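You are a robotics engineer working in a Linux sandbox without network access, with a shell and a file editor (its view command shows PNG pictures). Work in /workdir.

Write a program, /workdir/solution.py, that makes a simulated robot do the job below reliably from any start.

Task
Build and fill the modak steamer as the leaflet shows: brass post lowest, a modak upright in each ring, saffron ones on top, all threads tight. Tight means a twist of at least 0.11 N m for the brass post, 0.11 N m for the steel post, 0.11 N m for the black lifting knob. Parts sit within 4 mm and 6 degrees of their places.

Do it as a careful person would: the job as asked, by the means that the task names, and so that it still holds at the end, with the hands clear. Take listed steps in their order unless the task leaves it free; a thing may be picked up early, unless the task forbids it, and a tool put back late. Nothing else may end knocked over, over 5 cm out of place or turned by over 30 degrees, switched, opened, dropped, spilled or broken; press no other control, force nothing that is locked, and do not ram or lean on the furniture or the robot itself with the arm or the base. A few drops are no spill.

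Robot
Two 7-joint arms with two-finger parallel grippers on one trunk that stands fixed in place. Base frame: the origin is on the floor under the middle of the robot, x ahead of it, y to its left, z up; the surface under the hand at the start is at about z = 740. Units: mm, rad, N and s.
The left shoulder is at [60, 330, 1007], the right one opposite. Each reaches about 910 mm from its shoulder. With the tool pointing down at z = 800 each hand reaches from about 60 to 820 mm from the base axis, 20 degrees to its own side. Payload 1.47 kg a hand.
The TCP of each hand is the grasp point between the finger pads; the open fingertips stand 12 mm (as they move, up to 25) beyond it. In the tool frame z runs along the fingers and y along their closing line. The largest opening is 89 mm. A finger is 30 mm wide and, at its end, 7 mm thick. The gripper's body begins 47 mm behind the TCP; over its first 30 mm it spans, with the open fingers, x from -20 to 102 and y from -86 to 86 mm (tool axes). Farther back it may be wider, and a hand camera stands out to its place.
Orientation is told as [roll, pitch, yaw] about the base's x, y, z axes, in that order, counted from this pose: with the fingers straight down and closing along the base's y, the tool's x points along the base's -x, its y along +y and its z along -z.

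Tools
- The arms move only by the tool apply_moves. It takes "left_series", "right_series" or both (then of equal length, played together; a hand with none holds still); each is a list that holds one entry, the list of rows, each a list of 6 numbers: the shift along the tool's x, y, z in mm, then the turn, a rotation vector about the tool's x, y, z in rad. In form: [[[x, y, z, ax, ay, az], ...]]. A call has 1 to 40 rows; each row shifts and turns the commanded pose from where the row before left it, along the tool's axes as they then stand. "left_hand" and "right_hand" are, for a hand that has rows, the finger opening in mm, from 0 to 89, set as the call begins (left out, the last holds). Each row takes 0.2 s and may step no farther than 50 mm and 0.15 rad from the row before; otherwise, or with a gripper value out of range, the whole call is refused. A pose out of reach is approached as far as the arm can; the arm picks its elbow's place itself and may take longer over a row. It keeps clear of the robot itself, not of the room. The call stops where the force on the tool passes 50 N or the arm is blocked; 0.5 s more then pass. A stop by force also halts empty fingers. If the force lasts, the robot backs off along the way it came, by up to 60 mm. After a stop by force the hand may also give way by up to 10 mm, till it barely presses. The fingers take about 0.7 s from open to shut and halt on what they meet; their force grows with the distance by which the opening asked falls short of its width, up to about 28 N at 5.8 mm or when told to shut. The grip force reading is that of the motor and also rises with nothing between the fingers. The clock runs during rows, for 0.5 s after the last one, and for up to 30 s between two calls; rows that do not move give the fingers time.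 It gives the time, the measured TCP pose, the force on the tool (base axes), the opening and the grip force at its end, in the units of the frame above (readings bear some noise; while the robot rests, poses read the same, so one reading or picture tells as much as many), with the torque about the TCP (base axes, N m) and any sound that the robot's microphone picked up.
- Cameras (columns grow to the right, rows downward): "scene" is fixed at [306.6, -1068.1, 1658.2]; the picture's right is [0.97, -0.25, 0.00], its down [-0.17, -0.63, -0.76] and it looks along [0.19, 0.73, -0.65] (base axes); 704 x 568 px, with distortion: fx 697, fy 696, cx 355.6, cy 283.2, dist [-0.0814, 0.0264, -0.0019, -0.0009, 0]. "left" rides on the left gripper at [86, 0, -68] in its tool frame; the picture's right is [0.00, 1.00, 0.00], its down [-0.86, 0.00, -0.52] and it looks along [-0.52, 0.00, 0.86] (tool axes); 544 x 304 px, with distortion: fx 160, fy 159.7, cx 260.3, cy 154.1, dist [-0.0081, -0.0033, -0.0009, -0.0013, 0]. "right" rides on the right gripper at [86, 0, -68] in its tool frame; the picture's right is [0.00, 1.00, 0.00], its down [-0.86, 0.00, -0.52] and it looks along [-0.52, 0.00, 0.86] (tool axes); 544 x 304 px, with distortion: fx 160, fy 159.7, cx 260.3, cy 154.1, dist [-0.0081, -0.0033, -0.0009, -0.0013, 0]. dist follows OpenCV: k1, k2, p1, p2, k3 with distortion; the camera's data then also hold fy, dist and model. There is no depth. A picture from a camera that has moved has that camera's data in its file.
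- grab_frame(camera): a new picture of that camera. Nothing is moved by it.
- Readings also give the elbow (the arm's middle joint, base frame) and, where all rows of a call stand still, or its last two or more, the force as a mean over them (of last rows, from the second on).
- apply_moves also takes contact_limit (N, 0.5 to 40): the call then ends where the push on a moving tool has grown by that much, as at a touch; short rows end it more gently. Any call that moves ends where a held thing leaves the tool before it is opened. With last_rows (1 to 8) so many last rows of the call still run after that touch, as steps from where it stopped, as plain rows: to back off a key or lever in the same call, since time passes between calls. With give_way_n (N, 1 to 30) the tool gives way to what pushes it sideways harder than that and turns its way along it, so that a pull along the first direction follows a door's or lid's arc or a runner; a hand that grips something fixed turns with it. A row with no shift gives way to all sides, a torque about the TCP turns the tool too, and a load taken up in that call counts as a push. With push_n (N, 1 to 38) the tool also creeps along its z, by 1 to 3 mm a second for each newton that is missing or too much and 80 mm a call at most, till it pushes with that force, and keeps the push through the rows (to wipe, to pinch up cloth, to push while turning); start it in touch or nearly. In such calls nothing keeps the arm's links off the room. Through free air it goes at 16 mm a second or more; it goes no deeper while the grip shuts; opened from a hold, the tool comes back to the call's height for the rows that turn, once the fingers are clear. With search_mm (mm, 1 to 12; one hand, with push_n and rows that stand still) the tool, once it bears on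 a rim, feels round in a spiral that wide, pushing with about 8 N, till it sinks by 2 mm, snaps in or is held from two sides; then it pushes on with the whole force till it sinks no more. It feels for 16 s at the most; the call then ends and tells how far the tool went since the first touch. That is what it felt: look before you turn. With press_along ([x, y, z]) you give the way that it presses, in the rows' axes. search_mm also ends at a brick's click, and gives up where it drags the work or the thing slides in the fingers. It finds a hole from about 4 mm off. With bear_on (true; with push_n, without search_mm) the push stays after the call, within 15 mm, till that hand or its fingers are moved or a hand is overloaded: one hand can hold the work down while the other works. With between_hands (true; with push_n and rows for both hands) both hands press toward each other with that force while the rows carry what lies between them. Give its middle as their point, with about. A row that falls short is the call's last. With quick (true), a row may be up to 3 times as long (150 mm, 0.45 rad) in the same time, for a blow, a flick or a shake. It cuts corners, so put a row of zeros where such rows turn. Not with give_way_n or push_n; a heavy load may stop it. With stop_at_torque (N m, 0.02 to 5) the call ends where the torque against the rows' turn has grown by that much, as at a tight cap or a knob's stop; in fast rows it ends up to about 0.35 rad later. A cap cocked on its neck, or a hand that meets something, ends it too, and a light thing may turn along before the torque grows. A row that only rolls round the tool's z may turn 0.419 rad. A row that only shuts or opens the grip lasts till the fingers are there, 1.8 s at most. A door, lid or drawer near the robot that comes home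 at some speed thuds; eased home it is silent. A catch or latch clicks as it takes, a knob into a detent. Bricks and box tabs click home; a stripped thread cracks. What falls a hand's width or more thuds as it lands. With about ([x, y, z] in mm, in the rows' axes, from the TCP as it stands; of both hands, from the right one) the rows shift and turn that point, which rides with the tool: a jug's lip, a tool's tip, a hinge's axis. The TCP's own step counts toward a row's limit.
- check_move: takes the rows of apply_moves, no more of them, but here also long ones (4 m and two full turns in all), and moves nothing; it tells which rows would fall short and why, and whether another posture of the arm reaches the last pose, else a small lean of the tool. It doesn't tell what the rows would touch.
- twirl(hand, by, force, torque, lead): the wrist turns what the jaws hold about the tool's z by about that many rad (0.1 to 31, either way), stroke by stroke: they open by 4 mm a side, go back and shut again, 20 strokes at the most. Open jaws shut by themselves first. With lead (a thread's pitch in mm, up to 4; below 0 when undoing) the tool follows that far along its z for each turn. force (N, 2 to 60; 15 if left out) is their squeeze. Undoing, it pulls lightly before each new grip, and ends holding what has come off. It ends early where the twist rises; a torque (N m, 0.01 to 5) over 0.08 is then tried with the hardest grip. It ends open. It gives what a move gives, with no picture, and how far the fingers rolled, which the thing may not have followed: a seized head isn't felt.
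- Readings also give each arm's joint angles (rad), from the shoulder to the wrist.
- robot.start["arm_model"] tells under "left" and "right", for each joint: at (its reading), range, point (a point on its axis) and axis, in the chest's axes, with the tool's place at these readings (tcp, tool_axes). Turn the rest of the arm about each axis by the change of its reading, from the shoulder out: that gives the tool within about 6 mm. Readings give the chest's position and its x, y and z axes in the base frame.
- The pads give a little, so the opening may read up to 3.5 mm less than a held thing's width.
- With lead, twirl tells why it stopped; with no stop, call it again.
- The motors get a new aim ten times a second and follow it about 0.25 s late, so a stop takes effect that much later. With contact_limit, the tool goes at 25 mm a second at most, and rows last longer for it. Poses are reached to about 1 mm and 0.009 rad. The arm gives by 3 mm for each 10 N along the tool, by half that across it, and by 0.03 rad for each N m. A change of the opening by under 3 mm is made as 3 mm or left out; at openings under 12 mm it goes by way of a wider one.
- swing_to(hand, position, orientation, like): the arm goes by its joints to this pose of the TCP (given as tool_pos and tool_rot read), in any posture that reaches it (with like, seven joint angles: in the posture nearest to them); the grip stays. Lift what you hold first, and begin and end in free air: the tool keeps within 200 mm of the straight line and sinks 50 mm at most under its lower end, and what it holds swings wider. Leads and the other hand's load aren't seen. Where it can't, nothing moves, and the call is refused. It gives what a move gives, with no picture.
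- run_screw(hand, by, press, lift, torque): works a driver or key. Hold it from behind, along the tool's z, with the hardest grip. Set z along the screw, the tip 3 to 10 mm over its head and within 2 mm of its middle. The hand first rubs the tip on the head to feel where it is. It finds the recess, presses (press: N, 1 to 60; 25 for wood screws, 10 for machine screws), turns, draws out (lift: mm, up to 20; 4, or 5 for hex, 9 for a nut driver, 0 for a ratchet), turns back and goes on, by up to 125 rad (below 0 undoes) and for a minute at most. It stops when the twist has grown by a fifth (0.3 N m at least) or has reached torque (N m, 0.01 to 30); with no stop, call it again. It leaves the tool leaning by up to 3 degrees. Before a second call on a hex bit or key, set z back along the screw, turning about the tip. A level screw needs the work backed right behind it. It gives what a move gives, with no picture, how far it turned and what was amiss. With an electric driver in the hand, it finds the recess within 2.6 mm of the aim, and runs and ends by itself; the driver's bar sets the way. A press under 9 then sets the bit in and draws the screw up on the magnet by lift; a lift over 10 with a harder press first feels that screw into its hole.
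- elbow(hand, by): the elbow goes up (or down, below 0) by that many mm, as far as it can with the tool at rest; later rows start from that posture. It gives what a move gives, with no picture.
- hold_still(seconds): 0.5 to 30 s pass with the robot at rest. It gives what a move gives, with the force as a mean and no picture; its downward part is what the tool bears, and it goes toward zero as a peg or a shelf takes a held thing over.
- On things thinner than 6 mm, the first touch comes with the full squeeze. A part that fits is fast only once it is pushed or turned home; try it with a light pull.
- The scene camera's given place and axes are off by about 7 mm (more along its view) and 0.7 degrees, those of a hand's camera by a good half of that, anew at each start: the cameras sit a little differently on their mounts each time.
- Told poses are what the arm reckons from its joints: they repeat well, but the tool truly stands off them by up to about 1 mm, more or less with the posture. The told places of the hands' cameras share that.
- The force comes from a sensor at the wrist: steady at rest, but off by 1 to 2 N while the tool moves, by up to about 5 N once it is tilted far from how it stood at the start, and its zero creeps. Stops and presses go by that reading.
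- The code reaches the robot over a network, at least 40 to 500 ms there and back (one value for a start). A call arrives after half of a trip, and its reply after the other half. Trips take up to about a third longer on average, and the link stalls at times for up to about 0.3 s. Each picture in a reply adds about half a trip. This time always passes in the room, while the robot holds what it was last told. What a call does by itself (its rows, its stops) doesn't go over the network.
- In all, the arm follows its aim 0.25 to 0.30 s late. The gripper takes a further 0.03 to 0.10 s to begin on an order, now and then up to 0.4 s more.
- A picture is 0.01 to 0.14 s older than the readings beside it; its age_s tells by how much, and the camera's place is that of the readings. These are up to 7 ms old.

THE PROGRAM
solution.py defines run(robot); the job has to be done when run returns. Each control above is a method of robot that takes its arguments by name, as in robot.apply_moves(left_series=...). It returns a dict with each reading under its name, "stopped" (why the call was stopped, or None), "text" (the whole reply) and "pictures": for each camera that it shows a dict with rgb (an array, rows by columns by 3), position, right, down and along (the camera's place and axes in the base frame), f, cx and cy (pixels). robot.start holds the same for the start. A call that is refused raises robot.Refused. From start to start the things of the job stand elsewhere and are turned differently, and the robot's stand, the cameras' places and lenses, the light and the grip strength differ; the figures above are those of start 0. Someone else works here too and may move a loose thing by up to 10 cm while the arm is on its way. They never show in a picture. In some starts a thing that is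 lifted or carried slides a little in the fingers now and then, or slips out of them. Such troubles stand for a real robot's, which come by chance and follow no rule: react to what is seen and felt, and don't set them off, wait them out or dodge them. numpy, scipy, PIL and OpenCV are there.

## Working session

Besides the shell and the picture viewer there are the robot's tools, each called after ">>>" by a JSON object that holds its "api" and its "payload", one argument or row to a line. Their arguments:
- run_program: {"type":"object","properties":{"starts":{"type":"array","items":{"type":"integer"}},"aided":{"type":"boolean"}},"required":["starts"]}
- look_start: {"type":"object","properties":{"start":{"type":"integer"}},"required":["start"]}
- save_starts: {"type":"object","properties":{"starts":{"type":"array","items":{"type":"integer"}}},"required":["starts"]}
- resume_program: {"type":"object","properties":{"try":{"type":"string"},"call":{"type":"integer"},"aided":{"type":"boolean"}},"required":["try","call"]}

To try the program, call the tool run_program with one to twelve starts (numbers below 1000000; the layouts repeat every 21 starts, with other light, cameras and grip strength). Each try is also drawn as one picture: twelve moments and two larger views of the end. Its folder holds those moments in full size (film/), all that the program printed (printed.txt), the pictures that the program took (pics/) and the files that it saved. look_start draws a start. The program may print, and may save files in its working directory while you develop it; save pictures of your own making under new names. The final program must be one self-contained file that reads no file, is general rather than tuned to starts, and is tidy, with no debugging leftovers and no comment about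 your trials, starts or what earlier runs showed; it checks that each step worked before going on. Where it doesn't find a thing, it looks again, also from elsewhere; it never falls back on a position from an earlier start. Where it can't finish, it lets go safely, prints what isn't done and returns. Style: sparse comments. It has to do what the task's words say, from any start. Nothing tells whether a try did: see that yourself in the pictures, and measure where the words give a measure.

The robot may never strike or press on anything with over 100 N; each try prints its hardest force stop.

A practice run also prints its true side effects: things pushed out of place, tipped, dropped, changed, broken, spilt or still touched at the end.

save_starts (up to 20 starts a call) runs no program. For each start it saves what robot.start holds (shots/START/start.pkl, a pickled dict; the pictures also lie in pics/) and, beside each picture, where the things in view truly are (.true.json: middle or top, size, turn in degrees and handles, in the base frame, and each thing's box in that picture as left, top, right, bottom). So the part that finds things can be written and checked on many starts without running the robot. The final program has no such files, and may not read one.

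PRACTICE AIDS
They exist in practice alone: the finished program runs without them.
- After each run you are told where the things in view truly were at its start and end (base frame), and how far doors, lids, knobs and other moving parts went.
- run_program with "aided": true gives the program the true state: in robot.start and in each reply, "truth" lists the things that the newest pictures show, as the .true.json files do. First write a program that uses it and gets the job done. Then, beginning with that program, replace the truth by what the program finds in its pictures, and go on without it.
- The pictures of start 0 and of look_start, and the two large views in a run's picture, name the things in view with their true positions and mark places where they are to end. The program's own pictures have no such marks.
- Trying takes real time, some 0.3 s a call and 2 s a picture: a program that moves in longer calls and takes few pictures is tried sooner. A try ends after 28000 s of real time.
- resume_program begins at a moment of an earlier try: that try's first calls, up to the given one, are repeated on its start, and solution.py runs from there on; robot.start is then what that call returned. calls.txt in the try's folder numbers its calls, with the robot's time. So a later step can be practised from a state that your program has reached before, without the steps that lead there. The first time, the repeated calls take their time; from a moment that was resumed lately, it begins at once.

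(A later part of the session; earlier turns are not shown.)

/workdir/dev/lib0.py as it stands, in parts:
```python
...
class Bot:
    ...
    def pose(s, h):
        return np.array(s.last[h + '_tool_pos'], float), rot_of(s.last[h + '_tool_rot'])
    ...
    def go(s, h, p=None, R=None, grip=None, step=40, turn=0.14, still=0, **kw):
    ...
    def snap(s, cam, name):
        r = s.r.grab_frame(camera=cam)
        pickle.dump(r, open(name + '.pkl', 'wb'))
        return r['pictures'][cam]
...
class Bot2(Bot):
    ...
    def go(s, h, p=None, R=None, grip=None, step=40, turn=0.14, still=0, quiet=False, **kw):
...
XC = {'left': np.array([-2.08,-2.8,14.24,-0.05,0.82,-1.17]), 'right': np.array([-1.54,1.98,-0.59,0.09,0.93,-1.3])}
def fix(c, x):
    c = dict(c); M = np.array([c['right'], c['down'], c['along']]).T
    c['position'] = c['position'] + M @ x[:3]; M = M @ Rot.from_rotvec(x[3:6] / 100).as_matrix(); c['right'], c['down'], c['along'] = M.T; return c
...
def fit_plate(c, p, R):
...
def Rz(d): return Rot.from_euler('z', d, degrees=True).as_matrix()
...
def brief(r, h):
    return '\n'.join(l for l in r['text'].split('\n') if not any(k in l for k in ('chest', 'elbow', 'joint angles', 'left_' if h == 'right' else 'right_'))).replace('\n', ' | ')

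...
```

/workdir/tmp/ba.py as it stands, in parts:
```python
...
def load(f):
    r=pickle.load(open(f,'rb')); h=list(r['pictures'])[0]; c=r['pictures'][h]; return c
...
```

```bash
cd /workdir && ls . dev tmp runs && wc -l dev/*.py && cat dev/lib0.py
```

```text
.:
dev
pics
runs
shots
solution.py
start0
tmp

dev:
e1.py
e2.py
e3.py
e4.py
e5.py
e6.py
e7.py
e8.py
e9.py
lib0.py

runs:
002_start1
004_start0
005_start0
006_start0
007_start0
008_start0
009_start0
010_start0
011_start0
012_start0
013_start0

tmp:
a.png
b.png
ba.py
crop.py
f.py
g.py
lf.py
m0.png
m12.png
m18.png
m6.png
mont.py
rect.py
show.py
sim.py
teal.py
top.png
top.py
   21 dev/e1.py
   40 dev/e2.py
   37 dev/e3.py
   53 dev/e4.py
   10 dev/e5.py
   14 dev/e6.py
   63 dev/e7.py
   35 dev/e8.py
   19 dev/e9.py
  224 dev/lib0.py
  516 total
import math, pickle
import numpy as np, cv2
from scipy.spatial.transform import Rotation as Rot

DOWN = np.diag([-1.0, 1.0, -1.0])
CAM_P = np.array([86.0, 0.0, -68.0])

def rot_of(rpy):
    return Rot.from_euler("xyz", rpy).as_matrix() @ DOWN
def rpy_of(R):
    return Rot.from_matrix(R @ DOWN.T).as_euler("xyz")
def unit(v):
    v = np.asarray(v, float); return v / np.linalg.norm(v)
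def project(c, P):
    d = np.asarray(P, float) - np.array(c['position']); R = np.array([c['right'], c['down'], c['along']])
    q = d @ R.T; x = q[..., 0] / q[..., 2]; y = q[..., 1] / q[..., 2]
    k1, k2, p1, p2, k3 = c['dist']; r2 = x * x + y * y; s = 1 + k1 * r2 + k2 * r2 * r2 + k3 * r2 ** 3
    xd = x * s + 2 * p1 * x * y + p2 * (r2 + 2 * x * x); yd = y * s + p1 * (r2 + 2 * y * y) + 2 * p2 * x * y
    return np.stack([c['f'] * xd + c['cx'], c['fy'] * yd + c['cy']], -1)
def rays(c, uv):
    K = np.array([[c['f'], 0, c['cx']], [0, c['fy'], c['cy']], [0, 0, 1.]])
    n = cv2.undistortPoints(np.asarray(uv, float).reshape(-1, 1, 2), K, np.array(c['dist'], float)).reshape(-1, 2)
    return np.c_[n, np.ones(len(n))] @ np.array([c['right'], c['down'], c['along']])
def on_plane(c, uv, z):
    r = rays(c, uv); p = np.array(c['position'])
    return p + r * ((z - p[2]) / r[:, 2])[:, None]

class Bot:
    def __init__(s, robot):
        s.r = robot; s.last = robot.start; s.n = 0
    def pose(s, h):
        return np.array(s.last[h + '_tool_pos'], float), rot_of(s.last[h + '_tool_rot'])
    def rows(s, p0, R0, p1, R1, step=40, turn=0.14):
        rv = Rot.from_matrix(R0.T @ R1).as_rotvec()
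        n = max(1, int(math.ceil(max(np.linalg.norm(p1 - p0) / step, np.linalg.norm(rv) / turn))))
        out = []; R = R0; dR = Rot.from_rotvec(rv / n).as_matrix()
        for i in range(n):
            out.append([float(x) for x in list(R.T @ (p1 - p0) / n) + list(rv / n)]); R = R @ dR
        return out
    def go(s, h, p=None, R=None, grip=None, step=40, turn=0.14, still=0, **kw):
        p0, R0 = s.pose(h)
        p = p0 if p is None else np.array(p, float); R = R0 if R is None else R
        rows = s.rows(p0, R0, p, R, step, turn) + [[0.] * 6] * still
        for i in range(0, len(rows), 40):
            a = {h + '_series': [rows[i:i + 40]]}
            if grip is not None: a[h + '_hand'] = grip
            s.last = s.r.apply_moves(**a, **kw)
            if s.last['stopped']: print('STOP', s.last['stopped']); break
        p1, R1 = s.pose(h)
        print(h, 'at', p1, 'err', (p1 - p).round(1), np.degrees(Rot.from_matrix(R1 @ R.T).as_rotvec()).round(2), 'F', s.last[h + '_force'], 'T', s.last[h + '_torque'], 'w', s.last[h + '_grip_width'], s.last[h + '_grasp_force'], 't', s.last['t'], list(s.last['pictures']))
        return s.last
    def snap(s, cam, name):
        r = s.r.grab_frame(camera=cam)
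        pickle.dump(r, open(name + '.pkl', 'wb'))
        return r['pictures'][cam]
    def view(s, h, target, dist, elev, azim, name):
        # camera looks at target, from a distance, elev degrees below the level, heading azim
        R = Rot.from_euler('z', azim, degrees=True).as_matrix() @ Rot.from_euler('y', elev - 58.85, degrees=True).as_matrix() @ DOWN
        along = R @ np.array([-0.517, 0, 0.856])
        p = np.array(target) - dist * along - R @ CAM_P
        s.go(h, p, R)
        return s.snap(h, name)

def ori(yaw, pitch=0.0, roll=0.0):
    # degrees; pitch > 0 swings the fingers toward the camera's side
    return Rot.from_euler('z', yaw, degrees=True).as_matrix() @ Rot.from_euler('y', pitch, degrees=True).as_matrix() @ Rot.from_euler('x', roll, degrees=True).as_matrix() @ DOWN

class Kin:
    def __init__(s, model, chest):
        s.q0 = np.array(model['at']); s.lim = np.array(model['range']); s.pt = np.array(model['point']) + chest
        s.ax = np.array([unit(a) for a in model['axis']]); s.tcp = np.array(model['tcp']) + chest
        s.R0 = np.array(model['tool_axes']).T
    def fk(s, q):
        R = np.eye(3); t = np.zeros(3); P = []; A = []
        for i in range(7):
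            P.append(R @ s.pt[i] + t); A.append(R @ s.ax[i])
            Ri = cv2.Rodrigues(s.ax[i] * (q[i] - s.q0[i]))[0]
            t = t + R @ (s.pt[i] - Ri @ s.pt[i]); R = R @ Ri
        return R @ s.tcp + t, R @ s.R0, np.array(P), np.array(A)
    def step(s, q, p, R, its=8):
        q = q.copy()
        for _ in range(its):
            p0, R0, P, A = s.fk(q)
            e = np.r_[(p - p0) / 300, cv2.Rodrigues(R @ R0.T)[0].ravel()]
            if np.abs(e).max() < 1e-3: break
            J = np.vstack([np.cross(A, p0 - P).T / 300, A.T])
            q += J.T @ np.linalg.solve(J @ J.T + 1e-3 * np.eye(6), e)
        return q, np.abs(e).max()

def swing_path(p0, R0, p1, R1, wind, n):
    a, b = R0[:, 2], R1[:, 2]; c = np.cross(a, b)
    sw = c / max(np.linalg.norm(c), 1e-9) * math.atan2(np.linalg.norm(c), a @ b)
    M = (Rot.from_rotvec(sw).as_matrix() @ R0).T @ R1
    spin = math.atan2(M[1, 0], M[0, 0]) + 2 * math.pi * wind
    if n is None: return np.linalg.norm(sw) + abs(spin)
    return [(p0 + (p1 - p0) * f, Rot.from_rotvec(sw * f).as_matrix() @ R0 @ Rot.from_rotvec([0, 0, spin * f]).as_matrix()) for f in np.arange(1, n + 1) / n]

def to_rows(p0, R0, path):
    out = []
    for p, R in path:
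        out.append([float(x) for x in np.r_[R0.T @ (p - p0), Rot.from_matrix(R0.T @ R).as_rotvec()]]); p0, R0 = p, R
    return out

class Bot2(Bot):
    def __init__(s, robot):
        Bot.__init__(s, robot)
        st = robot.start
        if 'arm_model' not in st: st = pickle.load(open('/workdir/shots/0/start.pkl', 'rb'))
        s.kin = {h: Kin(st['arm_model'][h], np.array(st['chest position'])) for h in ('left', 'right')}
        s.log = []
    def go(s, h, p=None, R=None, grip=None, step=40, turn=0.14, still=0, quiet=False, **kw):
        p0, R0 = s.pose(h)
        p = p0 if p is None else np.array(p, float); R = R0 if R is None else R
        best = None
        for wind in (0, -1, 1):
            ang = swing_path(p0, R0, p, R, wind, None)
            if ang > 7: continue
            n = max(1, int(math.ceil(max(np.linalg.norm(p - p0) / step, ang / turn))))
            path = swing_path(p0, R0, p, R, wind, n)
            q = np.array(s.last[h + '_joint angles'])
            for a, b in path: q, e = s.kin[h].step(q, a, b)
            if best is None or abs(q[6]) < best[0] and best[0] > 2.9: best = (abs(q[6]), path, q)
        rows = to_rows(p0, R0, best[1]) + [[0.] * 6] * still
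        for i in range(0, len(rows), 40):
            a = {h + '_series': [rows[i:i + 40]]}
            if grip is not None: a[h + '_hand'] = grip
            s.last = s.r.apply_moves(**a, **kw)
            if s.last['stopped']: print('STOP', s.last['stopped']); break
        p1, R1 = s.pose(h)
        s.log.append((h, p1, R1, s.last[h + '_joint angles'], s.last[h + '_elbow'], best[2]))
        if not quiet: print(h[0], p1, 'e', (p1 - p).round(1), np.degrees(Rot.from_matrix(R1 @ R.T).as_rotvec()).round(1), 'F', s.last[h + '_force'], 'T', s.last[h + '_torque'], 'w', s.last[h + '_grip_width'], s.last[h + '_grasp_force'], 'q7 %.2f/%.2f' % (s.last[h + '_joint angles'][6], best[2][6]))
        return s.last
    def view(s, h, target, dist, elev, azim, name, roll=0, **kw):
        R = ori(azim, elev - 58.85)
        along = R @ np.array([-0.517, 0, 0.856])
        R = Rot.from_rotvec(along * math.radians(roll)).as_matrix() @ R
        s.go(h, np.array(target) - dist * along - R @ CAM_P, R, still=1, **kw)
        return s.snap(h, name)

from scipy.optimize import least_squares
from scipy import ndimage as ni
XC = {'left': np.array([-2.08,-2.8,14.24,-0.05,0.82,-1.17]), 'right': np.array([-1.54,1.98,-0.59,0.09,0.93,-1.3])}
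def fix(c, x):
    c = dict(c); M = np.array([c['right'], c['down'], c['along']]).T
    c['position'] = c['position'] + M @ x[:3]; M = M @ Rot.from_rotvec(x[3:6] / 100).as_matrix(); c['right'], c['down'], c['along'] = M.T; return c
HOLES = np.array([(0, 0, 0)] + [(r * math.cos(a), r * math.sin(a), 0) for a in np.radians([45, 135, 225, 315]) for r in (28, 42, 56, 68)]
   + [(50 * math.cos(a) + 11 * math.cos(b), 50 * math.sin(a) + 11 * math.sin(b), 0) for a in np.radians([0, 90, 180, 270]) for b in np.radians(np.arange(0, 360, 60))])
def spots(c):
    g=np.log(c['rgb'][...,0].astype(np.float32)+12)
    r=cv2.GaussianBlur(g,(0,0),2.4)-cv2.GaussianBlur(g,(0,0),1.0)
    b=cv2.GaussianBlur(g,(0,0),1.3); xx=cv2.Sobel(b,-1,2,0); yy=cv2.Sobel(b,-1,0,2); xy=cv2.Sobel(b,-1,1,1)
    m=(xx+yy)/2-np.sqrt(((xx-yy)/2)**2+xy**2)
    v,u=np.nonzero((m==ni.maximum_filter(m,5))&(m>0.06)); ok=(u>2)&(v>2)&(u<541)&(v<301); u,v=u[ok],v[ok]
    du=(r[v,u+1]-r[v,u-1])/(2*(2*r[v,u]-r[v,u+1]-r[v,u-1])); dv=(r[v+1,u]-r[v-1,u])/(2*(2*r[v,u]-r[v+1,u]-r[v-1,u]))
    return np.c_[u+np.clip(du,-1,1),v+np.clip(dv,-1,1)]
def fit_plate(c, p, R):
    s = spots(c); best = None
    for rx in (-.12, -.06, 0, .06, .12):
      for ry in (-.12, -.06, 0, .06, .12):
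        for dz in (-8, -4, 0, 4):
          R1 = Rot.from_rotvec([rx, ry, 0]).as_matrix() @ R
          uv = project(c, HOLES @ R1.T + p + [0, 0, dz]); D = (s[:, None] - uv[None]).reshape(-1, 2); D = D[np.abs(D).max(1) < 14]
          if not len(D): continue
          n = (np.abs(D[:, None] - D[None]).max(2) < 1.5).sum(1)
          if best is None or n.max() > best[0]: best = (n.max(), uv + D[n.argmax()], R1, p + [0, 0, dz])
    _, uv, R, p = best
    for tol in (3, 2, 1.2):
        E = np.linalg.norm(uv[:, None] - s[None], axis=2); i = np.nonzero(E.min(1) < tol)[0]; m = s[E.argmin(1)[i]]
        f = lambda x: project(c, HOLES @ (Rot.from_rotvec(x[3:] / 100).as_matrix() @ R).T + p + x[:3])
        x = least_squares(lambda x: (f(x)[i] - m).ravel(), np.zeros(6), loss='soft_l1', f_scale=.3).x
        uv = f(x); p = p + x[:3]; R = Rot.from_rotvec(x[3:] / 100).as_matrix() @ R
    return p, R, len(i)
def Rz(d): return Rot.from_euler('z', d, degrees=True).as_matrix()
def hd(d): return np.array([math.cos(math.radians(d)), math.sin(math.radians(d)), 0])
def brief(r, h):
    return '\n'.join(l for l in r['text'].split('\n') if not any(k in l for k in ('chest', 'elbow', 'joint angles', 'left_' if h == 'right' else 'right_'))).replace('\n', ' | ')

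from scipy.optimize import minimize
def cover(rgb):
    f = cv2.GaussianBlur(rgb.astype(np.float32), (0, 0), 0.6)
    t = (0.75 * f[..., 1] + 0.25 * f[..., 2] - f[..., 0]) / (f[..., 1] + f[..., 0] + 12)
    table = np.median(t[t > 0.1])
    bg = cv2.GaussianBlur(cv2.morphologyEx(cv2.GaussianBlur(t, (0, 0), 2), cv2.MORPH_CLOSE, np.ones((45, 45))), (0, 0), 5)
    bg = np.clip(bg, 0.45 * table, table)
    return np.clip((0.75 - t / bg) / 0.6, 0, 1)
POST = [[(11, 0), (11, 62)], [(2.5, 62), (2.5, 76)]]
KNOB = [[(11, 0), (11, 15)], [(9, 15), (9, 44)], [(9, 44), (16, 49), (16, 62), (11, 68)]]
MODAK = [[(16, 0), (19, 5), (19.7, 12), (18, 19), (13.5, 26), (6.5, 34)], [(6.5, 34), (2.5, 41), (2.3, 43)]]
ANG = np.linspace(0, 2 * np.pi, 24, endpoint=False)
def solid(shape, p, a):
    u = unit(np.cross(a, [0.3, 0.1, 1] if abs(a[2]) < .7 else [1, 0, 0])); ring = np.outer(np.cos(ANG), u) + np.outer(np.sin(ANG), np.cross(a, u))
    return [np.vstack([p + s * a + r * ring for r, s in part]) for part in shape]
def paint(c, parts, box, k=4):
    im = np.zeros(((box[3] - box[1]) * k, (box[2] - box[0]) * k), np.uint8)
    for P in parts:
        uv = ((project(c, P) - box[:2] + 0.5) * k - 0.5) * 16
        cv2.fillConvexPoly(im, cv2.convexHull(np.round(uv).astype(np.int32)), 255, shift=4)
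    return cv2.GaussianBlur(cv2.resize(im, None, fx=1 / k, fy=1 / k, interpolation=cv2.INTER_AREA).astype(np.float32) / 255, (0, 0), .7)
def box_of(c, parts, pad):
    uv = project(c, np.vstack(parts)); H, W = c['rgb'].shape[:2]
    return np.r_[np.clip(np.floor(uv.min(0)) - pad, 0, [W - 2, H - 2]), np.clip(np.ceil(uv.max(0)) + pad, 2, [W, H])].astype(int)
def fit_solid(cs, make, x0, steps):
    boxes = [box_of(c, make(x0), 14) for c in cs]
    ms = [cover(c['rgb'])[b[1]:b[3], b[0]:b[2]] for c, b in zip(cs, boxes)]
    def cost(z):
        parts = make(x0 + z * steps)
        return sum(((paint(c, parts, b) - m) ** 2).sum() for c, b, m in zip(cs, boxes, ms))
    z = np.zeros(len(x0))
    for sc in (1, .5):
        r = minimize(cost, z, method='Nelder-Mead', options=dict(initial_simplex=np.vstack([z, z + sc * np.eye(len(z))]), xatol=.02, fatol=.05)); z = r.x
    return x0 + z * steps, r.fun
def lying(shape, x, r0=11, lean=0):
    a = hd(x[2]) * math.cos(lean) + [0, 0, math.sin(lean)]
    return solid(shape, np.array([x[0], x[1], 740 + r0]) - 31 * a + [0, 0, 31 * a[2]], a)

def swing(b, h, p, R):
    p = np.array(p, float); S = b.kin[h].pt[0]; a = math.atan2(p[1] - S[1], p[0] - S[0]) * b.kin[h].ax[0][2]
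    best = None
    for q7 in (-2, 0, 2):
        s = np.array([a, 0.4, 0, 1.6, 0, 1.2, q7]); p0, R0 = b.kin[h].fk(s)[:2]
        for pp, RR in swing_path(p0, R0, p, R, 0, 8): s, e = b.kin[h].step(s, pp, RR, 20)
        if best is None or abs(s[6]) < abs(best[6]): best = s
    b.last = b.r.swing_to(hand=h, position=[float(x) for x in p], orientation=[float(x) for x in rpy_of(R)], like=[float(x) for x in best])
    print('swing', b.last[h + '_joint angles'], best.round(2), b.last[h + '_tool_pos'])
```

```bash
cd /workdir && cat dev/e7.py && tail -12 runs/013_start0/calls.txt && cat dev/e3.py
```

```text
def run(robot):
    b = Bot2(robot); h = 'right'; UP = np.array([0, 0, 1.])
    b.last = robot.hold_still(seconds=0.5)
    def endgrip(P, A, th=45):
        t = math.radians(th); a = hd(A)
        return np.r_[P[:2], 742 + 20 * math.cos(t) + 15 * math.sin(t)] + a * (20 * math.sin(t) - 15 * math.cos(t)), ori(A, th)
    T, R = endgrip(np.array([825.5, -144.5]), 165)
    b.go(h, [600, -250, 900], ori(165), quiet=True)
    b.go(h, T + [-30, 0, 70], R, still=1)
    b.snap(h, 'r0')
    b.go(h, T + 30 * UP, R, still=1)
    b.go(h, T, step=5, contact_limit=4)
    b.go(h, grip=0, still=4)
    b.go(h, T + [-20, 0, 70], step=15, still=2)
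    b.snap(h, 'r1')
    Q = np.array([640, -560, 0.])
    T, R = endgrip(Q, 115)
    b.go(h, [720, -450, 860], R)
    b.go(h, T + 70 * UP, R)
    b.go(h, T + 8 * UP, step=15, quiet=True)
    b.go(h, T - 5 * UP, step=2, contact_limit=3)
    b.go(h, grip=89, still=4)
    b.go(h, T + 70 * UP, quiet=True)
    b.go(h, T + 70 * UP, ori(115), quiet=True)
    b.go(h, Q + 830 * UP, ori(205), still=2, grip=40)
    x, f = fit_solid([fix(b.snap(h, 'q1'), XC[h])], lambda x: lying(POST, x), np.array([645, -557, 205.]), np.array([2, 2, 3.])); print(x, f)
    th = math.radians(48); a = hd(x[2])
    T = np.r_[x[:2], 742 + 24 * math.cos(th) + 15 * math.sin(th)] + a * (4 + 24 * math.sin(th) - 15 * math.cos(th))
    b.go(h, T + 50 * UP, ori(x[2], 48), still=1)
    b.go(h, T, step=10, still=1)
    b.go(h, grip=0, still=4)
    b.go(h, T + 70 * UP, step=15, still=2)
    R0 = ori(x[2], 48); bot = R0.T @ (np.r_[x[:2], 751] - 31 * a - T)
    R1 = ori(65, -42)
    b.go(h, Q + 850 * UP, ori(155, 0), quiet=True)
    b.go(h, Q + 790 * UP - R1 @ bot, R1, still=2)
    b.go(h, Q + 748 * UP - R1 @ bot, step=10)
    b.go(h, Q + 734 * UP - R1 @ bot, step=1, contact_limit=3)
    b.go(h, grip=45, still=4)
    b.go(h, b.pose(h)[0] - 70 * R1[:, 2], step=15, still=1)
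    b.go(h, Q + 850 * UP, ori(65), still=1, grip=60)
    x, f = fit_solid([fix(b.snap(h, 'q5'), XC[h])], lambda x: solid(POST, np.r_[x, 740], UP), Q[:2], np.array([2, 2.])); print(x, f)
    x = np.r_[x, 0]
    b.go(h, x + 850 * UP, ori(155), still=1)
    b.go(h, x + 791 * UP, step=10, still=1, grip=40)
    b.go(h, grip=0, still=4)
    b.go(h, grip=34, still=3)
    b.go(h, None, ori(65), still=1)
    b.go(h, grip=0, still=4)
    b.go(h, x + 870 * UP, step=15, still=2)
    b.go(h, [620, -50, 870], ori(120), still=2)
    b.go(h, [620, -50, 843], step=10, still=2)
    b.snap(h, 'q10')
    b.go(h, [620, -50, 820], step=1, contact_limit=4)
    b.go(h, still=3)
    b.snap(h, 'q11')
    def plate(nm):
        p, R, n = fit_plate(fix(b.snap(h, nm), XC[h]), np.array([620, -50, 773.5]), Rz(-90)); print('plate', p.round(2), Rot.from_matrix(R).as_euler('xyz', degrees=True).round(2), n)
    for k in range(4):
        b.last = robot.twirl(hand=h, by=6, torque=0.18, lead=0.8)
        print(brief(b.last, h).replace('right_', ''))
        try: plate('t%d' % k)
        except Exception as e: print(e)
63 119.0 s grab_frame
64 122.7 s apply_moves
65 124.2 s apply_moves
66 124.2 s grab_frame
67 151.7 s twirl
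68 151.8 s grab_frame
69 179.0 s twirl
70 179.1 s grab_frame
71 206.4 s twirl
72 206.5 s grab_frame
73 234.1 s twirl
74 234.2 s grab_frame
def run(robot):
    b = Bot2(robot); h = 'left'
    C = np.array([507.6, 173.6, 741.6]); RP = Rz(-122.4)
    b.go(h, [450, 200, 950], ori(192.6), quiet=True)
    g = C + 76 * hd(102.6)
    b.go(h, [g[0], g[1], 810], grip=20, still=2)
    p, R, n = fit_plate(fix(b.snap(h, 'p0'), XC[h]), C, RP); print('plate', p.round(2), Rot.from_matrix(R).as_euler('xyz', degrees=True).round(2), n)
    b.go(h, [g[0], g[1], 755], contact_limit=4, step=3)
    print(brief(b.last, h))
    z = b.pose(h)[0][2]
    b.go(h, [g[0], g[1], z + 3], still=2)
    b.go(h, grip=0, still=4)
    p, R, n = fit_plate(fix(b.snap(h, 'p1'), XC[h]), C, RP); print('plate', p.round(2), Rot.from_matrix(R).as_euler('xyz', degrees=True).round(2), n)
    b.go(h, [g[0], g[1], z + 83], step=15, still=3)
    for k in range(2):
        p, R, n = fit_plate(fix(b.snap(h, 'p2'), XC[h]), C + [0, 0, 80], RP); print('plate', p.round(2), Rot.from_matrix(R).as_euler('xyz', degrees=True).round(2), n)
        b.go(h, still=10)
    t, T = b.pose(h); pin, Rin = T.T @ (p - t), T.T @ R
    print('in hand', pin.round(2))
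    def put(P, **kw):
        T = Rz(-90) @ Rin.T
        return b.go(h, np.array(P) - T @ pin, T, **kw)
    put([620, -50, 830], step=25, still=2)
    p, R, n = fit_plate(fix(b.snap(h, 'p3'), XC[h]), np.array([620, -50, 830.]), Rz(-90)); print('plate', p.round(2), Rot.from_matrix(R).as_euler('xyz', degrees=True).round(2), n)
    t, T = b.pose(h); pin, Rin = T.T @ (p - t), T.T @ R
    print('in hand', pin.round(2))
    put([620.3, -49.7, 791], step=10, still=2)
    b.snap(h, 'p4')
    put([620.3, -49.7, 768], step=2, contact_limit=2)
    print(brief(b.last, h))
    b.go(h, still=3)
    t, T = b.pose(h)
    p, R, n = fit_plate(fix(b.snap(h, 'p5'), XC[h]), t + T @ pin, Rz(-90)); print('plate', p.round(2), Rot.from_matrix(R).as_euler('xyz', degrees=True).round(2), n, (t + T @ pin).round(2))
    b.go(h, grip=20, still=4)
    b.go(h, t + [0, 0, 40], still=2)
    p, R, n = fit_plate(fix(b.snap(h, 'p6'), XC[h]), p, Rz(-90)); print('plate', p.round(2), Rot.from_matrix(R).as_euler('xyz', degrees=True).round(2), n)
    b.go(h, [450, 300, 1000], ori(180), quiet=True)
```

```bash
cd /workdir && cat > dev/e10.py <<'EOF'
def run(robot):
    b = Bot2(robot); h = 'right'
    b.last = robot.hold_still(seconds=0.5)
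    def plate(nm):
        p, R, n = fit_plate(fix(b.snap(h, nm), XC[h]), np.array([620, -50, 773.5]), Rz(-90)); print('plate', p.round(2), Rot.from_matrix(R).as_euler('xyz', degrees=True).round(2), n)
    for k in range(6):
        b.last = robot.twirl(hand=h, by=10, torque=0.16, lead=1.0)
        print(brief(b.last, h).replace('right_', ''))
        try: plate('t%d' % k)
        except Exception as e: print(e)
        if b.last['stopped']: break
    p, R = b.pose(h)
    b.go(h, grip=0, still=4)
    for k in range(8):
        b.last = robot.apply_moves(right_series=[[[0,0,0,0,0,0.03],[0]*6,[0]*6,[0]*6]])
        print(b.last['right_tool_rot'], b.last['right_torque'], b.last['right_force'], b.last['right_grip_width'])
    plate('u')
    b.go(h, grip=40, still=4)
    b.go(h, p+[0,0,80], still=1)
EOF
cat dev/lib0.py dev/e10.py > solution.py
```

```text
(no output)
```

>>> {"api": "resume_program", "payload": {
  "try": "runs/013_start0",
  "call": 74
}}

```text
start 0: the program ran to its end; ended at 267 s after 15 calls; force stops 0; side effects: none; picture: runs/014_start0/film.png
truly, at the start (base frame, mm): steamer base middle [620.0, -50.0, 763.0], turned -90.0 degrees; steamer plate middle [507.0, 173.0, 747.0], turned -123.0 degrees; white modak middle [519.0, -171.0, 761.0], turned -167.0 degrees; white modak middle [734.0, -297.0, 761.0], turned -178.0 degrees; white modak middle [564.0, -367.0, 761.0], turned 107.0 degrees; white modak middle [611.0, -184.0, 761.0], turned 165.0 degrees; steamer plate middle [696.0, 435.0, 747.0], turned -34.0 degrees; white modak middle [745.0, -29.0, 761.0], turned 79.0 degrees; white modak middle [509.0, -440.0, 761.0], turned -174.0 degrees; white modak middle [812.0, -293.0, 761.0], turned -104.0 degrees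; white modak middle [781.0, -218.0, 761.0], turned 0.0 degrees; steamer plate middle [760.0, 190.0, 747.0], turned -65.0 degrees; saffron modak middle [455.0, -246.0, 761.0], turned 47.0 degrees; saffron modak middle [420.0, -364.0, 761.0], turned -63.0 degrees; saffron modak middle [689.0, -449.0, 761.0], turned -5.0 degrees; saffron modak middle [449.0, -12.0, 761.0], turned -53.0 degrees
truly, at the end (base frame, mm): steamer base middle [621.0, -49.0, 763.0], turned -127.0 degrees; steamer plate middle [620.0, -49.0, 779.0], turned -127.0 degrees; white modak middle [519.0, -171.0, 761.0], turned -167.0 degrees; white modak middle [734.0, -297.0, 761.0], turned -178.0 degrees; white modak middle [564.0, -367.0, 761.0], turned 107.0 degrees; white modak middle [611.0, -184.0, 761.0], turned 165.0 degrees; steamer plate middle [696.0, 435.0, 747.0], turned -34.0 degrees; white modak middle [745.0, -29.0, 761.0], turned 79.0 degrees; white modak middle [509.0, -440.0, 761.0], turned -174.0 degrees; white modak middle [812.0, -293.0, 761.0], turned -104.0 degrees; white modak middle [781.0, -218.0, 761.0], turned 0.0 degrees; steamer plate middle [760.0, 190.0, 747.0], turned -65.0 degrees; saffron modak middle [455.0, -246.0, 761.0], turned 47.0 degrees; saffron modak middle [420.0, -364.0, 761.0], turned -63.0 degrees; saffron modak middle [689.0, -449.0, 761.0], turned -5.0 degrees; saffron modak middle [449.0, -12.0, 761.0], turned -53.0 degrees
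t: 250.2 | tool_pos: [619.4, -48.7, 827.4] | tool_rot: [0.007, -0.004, 1.37] | force: [-0.8, -0.6, 0.3] | mean force: [-0.9, -0.51, 0.33] | torque: [0.08, -0.13, 0.0] | grip_width: 32.8 | grasp_force: 0.1 | fingers rolled: 1.676 | strokes: 3 | stopped: the twist at the wrist rose to the torque asked for
plate [626.59 -44.7  783.34] [  3.5   -3.32 -92.52] 7
r [619.4 -48.8 827.4] e [ 0.  -0.1  0. ] [0. 0. 0.] F [-1.0, -0.6, 0.4] T [0.08, -0.18, -0.01] w 22.1 28.1 q7 2.13/2.13
[0.005, -0.004, 1.344] [0.11, -0.16, 0.13] [-1.0, -0.4, 0.6] 22.1
[0.004, -0.003, 1.312] [0.06, -0.17, 0.12] [-0.6, -0.4, 0.5] 22.1
[0.004, -0.005, 1.285] [0.09, -0.15, 0.11] [-1.2, -0.6, 0.4] 22.1
[0.005, -0.005, 1.251] [0.01, -0.28, 0.05] [-0.5, 1.6, 0.3] 22.1
[0.005, -0.005, 1.223] [0.1, -0.18, 0.11] [-0.7, -1.0, 0.6] 22.1
[0.004, -0.005, 1.195] [0.11, -0.16, 0.12] [-1.0, -0.2, 0.5] 22.1
[0.005, -0.005, 1.164] [0.05, -0.34, 0.12] [-0.7, 0.3, 0.4] 22.1
[0.005, -0.005, 1.136] [0.08, -0.16, 0.13] [-1.4, -1.3, 0.8] 22.1
plate [627.29 -42.63 780.25] [  6.25   9.66 -88.17] 9
r [619.6 -49.3 827.3] e [-0.1  0.4  0. ] [ 0.   0.  -0.5] F [-0.9, -0.5, 0.5] T [0.08, -0.13, 0.0] w 40.0 0.1 q7 2.35/2.35
r [619.3 -48.7 907.7] e [-0.1  0.   0.3] [-0.   0.1  0.1] F [-1.0, -0.4, 0.4] T [0.06, -0.15, 0.0] w 40.0 0.0 q7 2.38/2.38
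```

```bash
cd /workdir && python3 - <<'EOF'
import json
for s in range(21):
    t=json.load(open(f'shots/{s}/pics/000_scene.true.json'))
    L=t if isinstance(t,list) else t.get('things',t)
    for o in L:
        if 'base' in o['name']: print(s,{k:v for k,v in o.items() if k not in('box',)})
EOF
cat > dev/e10.py <<'EOF'
def run(robot):
    b = Bot2(robot); h = 'right'
    b.last = robot.hold_still(seconds=0.5)
    for k in range(2):
        b.last = robot.twirl(hand=h, by=6, torque=0.04, force=4, lead=0.8)
        print(brief(b.last, h).replace('right_', ''))
        if b.last['stopped']: break
    p, R = b.pose(h)
    b.go(h, grip=0, still=4)
    b.last = robot.apply_moves(right_series=[[[0]*6]*5], push_n=14)
    print(brief(b.last, h).replace('right_', ''))
    for k in range(30):
        b.last = robot.apply_moves(right_series=[[[0,0,0,0,0,0.03],[0]*6,[0]*6,[0]*6]])
        print(b.last['right_tool_pos'], b.last['right_tool_rot'], b.last['right_torque'], b.last['right_force'], b.last['right_grip_width'], b.last.get('sound'))
    print(b.last.keys())
    b.go(h, grip=40, still=4)
    b.go(h, p+[0,0,80], still=1)
EOF
cat dev/lib0.py dev/e10.py > solution.py
```

```text
0 {'name': 'steamer base', 'centre': [620.0, -50.0, 763.0], 'size': [166.0, 166.0, 46.0], 'yaw': -90.0, 'tilt': 0, 'foot_top_z': [740.0, 786.0]}
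1 {'name': 'steamer base', 'centre': [698.0, 94.0, 763.0], 'size': [166.0, 166.0, 46.0], 'yaw': 0.0, 'tilt': 0, 'foot_top_z': [740.0, 786.0]}
2 {'name': 'steamer base', 'centre': [620.0, 150.0, 763.0], 'size': [166.0, 166.0, 46.0], 'yaw': -90.0, 'tilt': 0, 'foot_top_z': [740.0, 786.0]}
3 {'name': 'steamer base', 'centre': [613.0, 64.0, 763.0], 'size': [166.0, 166.0, 46.0], 'yaw': -91.0, 'tilt': 0, 'foot_top_z': [740.0, 786.0]}
4 {'name': 'steamer base', 'centre': [629.0, 101.0, 763.0], 'size': [166.0, 166.0, 46.0], 'yaw': -91.0, 'tilt': 0, 'foot_top_z': [740.0, 786.0]}
5 {'name': 'steamer base', 'centre': [620.0, -79.0, 763.0], 'size': [166.0, 166.0, 46.0], 'yaw': -90.0, 'tilt': 0, 'foot_top_z': [740.0, 786.0]}
6 {'name': 'steamer base', 'centre': [620.0, 0.0, 763.0], 'size': [166.0, 166.0, 46.0], 'yaw': -90.0, 'tilt': 0, 'foot_top_z': [740.0, 786.0]}
7 {'name': 'steamer base', 'centre': [509.0, 167.0, 763.0], 'size': [166.0, 166.0, 46.0], 'yaw': 98.0, 'tilt': 0, 'foot_top_z': [740.0, 786.0]}
8 {'name': 'steamer base', 'centre': [645.0, 51.0, 763.0], 'size': [166.0, 166.0, 46.0], 'yaw': -95.0, 'tilt': 0, 'foot_top_z': [740.0, 786.0]}
9 {'name': 'steamer base', 'centre': [620.0, 250.0, 763.0], 'size': [166.0, 166.0, 46.0], 'yaw': -90.0, 'tilt': 0, 'foot_top_z': [740.0, 786.0]}
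10 {'name': 'steamer base', 'centre': [620.0, 150.0, 763.0], 'size': [166.0, 166.0, 46.0], 'yaw': -90.0, 'tilt': 0, 'foot_top_z': [740.0, 786.0]}
11 {'name': 'steamer base', 'centre': [617.0, 126.0, 763.0], 'size': [166.0, 166.0, 46.0], 'yaw': -90.0, 'tilt': 0, 'foot_top_z': [740.0, 786.0]}
12 {'name': 'steamer base', 'centre': [612.0, 37.0, 763.0], 'size': [166.0, 166.0, 46.0], 'yaw': -91.0, 'tilt': 0, 'foot_top_z': [740.0, 786.0]}
13 {'name': 'steamer base', 'centre': [590.0, 137.0, 763.0], 'size': [166.0, 166.0, 46.0], 'yaw': -2.0, 'tilt': 0, 'foot_top_z': [740.0, 786.0]}
14 {'name': 'steamer base', 'centre': [620.0, 150.0, 763.0], 'size': [166.0, 166.0, 46.0], 'yaw': -90.0, 'tilt': 0, 'foot_top_z': [740.0, 786.0]}
15 {'name': 'steamer base', 'centre': [620.0, 150.0, 763.0], 'size': [166.0, 166.0, 46.0], 'yaw': -90.0, 'tilt': 0, 'foot_top_z': [740.0, 786.0]}
16 {'name': 'steamer base', 'centre': [588.0, 80.0, 763.0], 'size': [166.0, 166.0, 46.0], 'yaw': 110.0, 'tilt': 0, 'foot_top_z': [740.0, 786.0]}
17 {'name': 'steamer base', 'centre': [680.0, 34.0, 763.0], 'size': [166.0, 166.0, 46.0], 'yaw': -87.0, 'tilt': 0, 'foot_top_z': [740.0, 786.0]}
18 {'name': 'steamer base', 'centre': [614.0, 25.0, 763.0], 'size': [166.0, 166.0, 46.0], 'yaw': -83.0, 'tilt': 0, 'foot_top_z': [740.0, 786.0]}
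19 {'name': 'steamer base', 'centre': [602.0, 44.0, 763.0], 'size': [166.0, 166.0, 46.0], 'yaw': -88.0, 'tilt': 0, 'foot_top_z': [740.0, 786.0]}
20 {'name': 'steamer base', 'centre': [620.0, -50.0, 763.0], 'size': [166.0, 166.0, 46.0], 'yaw': -90.0, 'tilt': 0, 'foot_top_z': [740.0, 786.0]}
```

>>> {"api": "resume_program", "payload": {
  "try": "runs/013_start0",
  "call": 74
}}

```text
start 0: the program ran to its end; ended at 298 s after 36 calls; force stops 0; side effects: none; picture: runs/015_start0/film.png
truly, at the start (base frame, mm): steamer base middle [620.0, -50.0, 763.0], turned -90.0 degrees; steamer plate middle [507.0, 173.0, 747.0], turned -123.0 degrees; white modak middle [519.0, -171.0, 761.0], turned -167.0 degrees; white modak middle [734.0, -297.0, 761.0], turned -178.0 degrees; white modak middle [564.0, -367.0, 761.0], turned 107.0 degrees; white modak middle [611.0, -184.0, 761.0], turned 165.0 degrees; steamer plate middle [696.0, 435.0, 747.0], turned -34.0 degrees; white modak middle [745.0, -29.0, 761.0], turned 79.0 degrees; white modak middle [509.0, -440.0, 761.0], turned -174.0 degrees; white modak middle [812.0, -293.0, 761.0], turned -104.0 degrees; white modak middle [781.0, -218.0, 761.0], turned 0.0 degrees; steamer plate middle [760.0, 190.0, 747.0], turned -65.0 degrees; saffron modak middle [455.0, -246.0, 761.0], turned 47.0 degrees; saffron modak middle [420.0, -364.0, 761.0], turned -63.0 degrees; saffron modak middle [689.0, -449.0, 761.0], turned -5.0 degrees; saffron modak middle [449.0, -12.0, 761.0], turned -53.0 degrees
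truly, at the end (base frame, mm): steamer base middle [622.0, -51.0, 763.0], turned -93.0 degrees; steamer plate middle [622.0, -50.0, 779.0], turned -94.0 degrees; white modak middle [519.0, -171.0, 761.0], turned -167.0 degrees; white modak middle [734.0, -297.0, 761.0], turned -178.0 degrees; white modak middle [564.0, -367.0, 761.0], turned 107.0 degrees; white modak middle [611.0, -184.0, 761.0], turned 165.0 degrees; steamer plate middle [696.0, 435.0, 747.0], turned -34.0 degrees; white modak middle [745.0, -29.0, 761.0], turned 79.0 degrees; white modak middle [509.0, -440.0, 761.0], turned -174.0 degrees; white modak middle [812.0, -293.0, 761.0], turned -104.0 degrees; white modak middle [781.0, -218.0, 761.0], turned 0.0 degrees; steamer plate middle [760.0, 190.0, 747.0], turned -65.0 degrees; saffron modak middle [455.0, -246.0, 761.0], turned 47.0 degrees; saffron modak middle [420.0, -364.0, 761.0], turned -63.0 degrees; saffron modak middle [689.0, -449.0, 761.0], turned -5.0 degrees; saffron modak middle [449.0, -12.0, 761.0], turned -53.0 degrees
 [0.003, -0.016, 1.784] [0.12, -0.15, 0.1] [-2.1, -1.2, 10.2] 22.1 None
[621.7, -48.5, 825.5] [0.004, -0.012, 1.754] [0.1, -0.15, 0.13] [-2.1, -1.1, 10.2] 22.1 None
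[621.8, -48.5, 825.4] [0.002, -0.019, 1.725] [0.05, -0.14, 0.15] [-1.3, -0.6, 8.9] 22.1 None
[621.8, -48.5, 825.3] [0.002, -0.017, 1.696] [0.03, -0.2, 0.19] [-1.3, -0.8, 9.0] 21.6 None
[621.9, -48.5, 825.2] [0.002, -0.016, 1.669] [0.1, -0.17, 0.2] [-1.4, -0.8, 9.0] 21.6 None
[622.0, -48.4, 824.9] [0.004, -0.014, 1.637] [0.07, -0.23, 0.23] [-1.7, -0.7, 8.9] 22.1 None
[622.1, -48.4, 824.8] [0.002, -0.016, 1.602] [0.13, -0.15, 0.17] [-1.7, -0.7, 9.1] 22.1 None
[622.1, -48.5, 824.7] [0.003, -0.014, 1.576] [0.09, -0.15, 0.19] [-1.3, -0.8, 9.0] 22.1 None
[622.1, -48.4, 824.6] [0.002, -0.01, 1.545] [0.08, -0.17, 0.17] [0.8, -0.6, 8.2] 22.1 None
[622.1, -48.4, 824.5] [-0.002, -0.017, 1.515] [0.06, -0.23, 0.16] [1.8, 0.1, 6.8] 22.1 None
[622.2, -48.4, 824.4] [0.0, -0.014, 1.483] [0.07, -0.19, 0.16] [-0.4, -0.3, 7.5] 22.1 None
[622.1, -48.5, 824.3] [0.0, -0.012, 1.454] [0.1, -0.17, 0.16] [1.3, 0.1, 6.9] 22.1 None
[622.0, -48.6, 824.2] [0.0, -0.01, 1.424] [0.05, -0.2, 0.21] [1.2, 0.1, 6.8] 21.6 None
[622.0, -48.7, 824.1] [0.002, -0.014, 1.391] [0.08, -0.21, 0.22] [0.2, -1.2, 7.4] 22.1 None
[621.8, -48.7, 824.0] [0.0, -0.01, 1.363] [0.03, -0.21, 0.23] [1.2, -0.3, 7.0] 22.1 None
[621.9, -48.8, 823.9] [0.007, -0.012, 1.332] [0.11, -0.23, 0.17] [-1.9, -2.1, 8.1] 22.1 None
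[622.0, -48.9, 823.8] [0.005, -0.009, 1.304] [-0.05, -0.19, 0.15] [-1.8, -1.6, 8.0] 22.1 None
[622.0, -49.0, 823.8] [0.007, -0.014, 1.274] [0.02, -0.22, 0.18] [-2.0, -1.6, 8.0] 22.1 None
[622.0, -49.0, 823.7] [0.005, -0.011, 1.241] [0.02, -0.26, 0.17] [0.0, -1.0, 7.0] 22.1 None
[621.9, -49.0, 823.6] [0.003, -0.011, 1.213] [0.0, -0.24, 0.17] [1.3, -0.6, 5.8] 22.1 None
dict_keys(['stopped', 'text', 't', 'left_tool_pos', 'left_tool_rot', 'left_force', 'left_mean force', 'left_torque', 'left_grip_width', 'left_grasp_force', 'left_joint angles', 'left_elbow', 'right_tool_pos', 'right_tool_rot', 'right_force', 'right_mean force', 'right_torque', 'right_grip_width', 'right_grasp_force', 'right_joint angles', 'right_elbow', "right joints allow a turn about the tool's z of", 'chest position', 'chest axes', 'pictures'])
r [621.9 -49.  823.6] e [0. 0. 0.] [0. 0. 0.] F [-1.1, -0.5, 0.6] T [0.07, -0.16, 0.01] w 40.0 0.0 q7 2.27/2.27
r [617.8 -50.3 903.2] e [-1.6 -0.7 -4.9] [-0.   0.8 -0.6] F [-1.2, -0.5, 0.4] T [0.08, -0.19, 0.0] w 40.0 0.0 q7 2.30/2.29
```

```bash
cd /workdir && head -16 runs/015_start0/printed.txt | cut -c1-420
```

```text
t: 248.7 | tool_pos: [619.4, -49.6, 828.1] | tool_rot: [0.005, -0.016, 2.11] | force: [-0.9, -0.6, 0.4] | mean force: [-0.88, -0.61, 0.37] | torque: [0.08, -0.13, 0.0] | grip_width: 32.8 | grasp_force: 0.0 | fingers rolled: 1.082 | strokes: 3 | stopped: the twist at the wrist rose to the torque asked for
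r [619.3 -49.7 828.1] e [-0.1 -0.1  0. ] [0. 0. 0.] F [-1.4, -0.9, 0.4] T [0.12, -0.09, -0.02] w 22.1 27.7 q7 1.45/1.45
t: 252.1 | tool_pos: [620.1, -49.2, 828.0] | tool_rot: [0.002, -0.016, 2.11] | force: [-6.9, -4.3, 14.6] | mean force: [-6.16, -3.66, 11.99] | torque: [-0.01, 0.07, 0.02] | grip_width: 22.1 | grasp_force: 28.1 | right joints allow a turn about the tool's z of: [1.92, -5.061]
[620.8, -48.7, 827.3] [0.002, -0.012, 2.079] [0.02, -0.03, 0.1] [-6.5, -3.2, 14.2] 22.1 None
[620.9, -48.7, 827.1] [0.002, -0.016, 2.052] [-0.01, -0.06, 0.11] [-5.7, -2.8, 12.7] 22.1 None
[620.9, -48.7, 826.9] [-0.001, -0.014, 2.023] [-0.02, 0.04, 0.14] [-5.4, -2.9, 12.6] 22.1 None
[621.3, -48.6, 826.9] [0.003, -0.012, 1.993] [0.04, -0.07, 0.12] [-5.5, -3.3, 12.7] 22.1 None
[621.3, -48.6, 826.7] [0.002, -0.016, 1.964] [0.03, -0.1, 0.18] [-3.7, -3.0, 12.0] 21.6 None
[621.3, -48.5, 826.4] [0.0, -0.01, 1.932] [-0.03, -0.06, 0.17] [-3.1, -2.2, 11.0] 22.1 None
[621.4, -48.4, 826.3] [0.0, -0.014, 1.902] [-0.01, -0.05, 0.21] [-2.8, -2.2, 10.8] 22.1 None
[621.6, -48.4, 826.1] [0.002, -0.012, 1.875] [0.04, -0.12, 0.24] [-3.1, -2.3, 10.8] 22.1 None
[621.6, -48.5, 826.0] [0.0, -0.018, 1.845] [0.06, -0.12, 0.19] [-2.1, -1.1, 10.4] 22.1 None
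[621.7, -48.4, 825.8] [0.003, -0.014, 1.817] [0.04, -0.13, 0.17] [-3.0, -2.5, 10.7] 22.1 None
[621.7, -48.5, 825.7] [0.003, -0.016, 1.784] [0.12, -0.15, 0.1] [-2.1, -1.2, 10.2] 22.1 None
[621.7, -48.5, 825.5] [0.004, -0.012, 1.754] [0.1, -0.15, 0.13] [-2.1, -1.1, 10.2] 22.1 None
[621.8, -48.5, 825.4] [0.002, -0.019, 1.725] [0.05, -0.14, 0.15] [-1.3, -0.6, 8.9] 22.1 None
```

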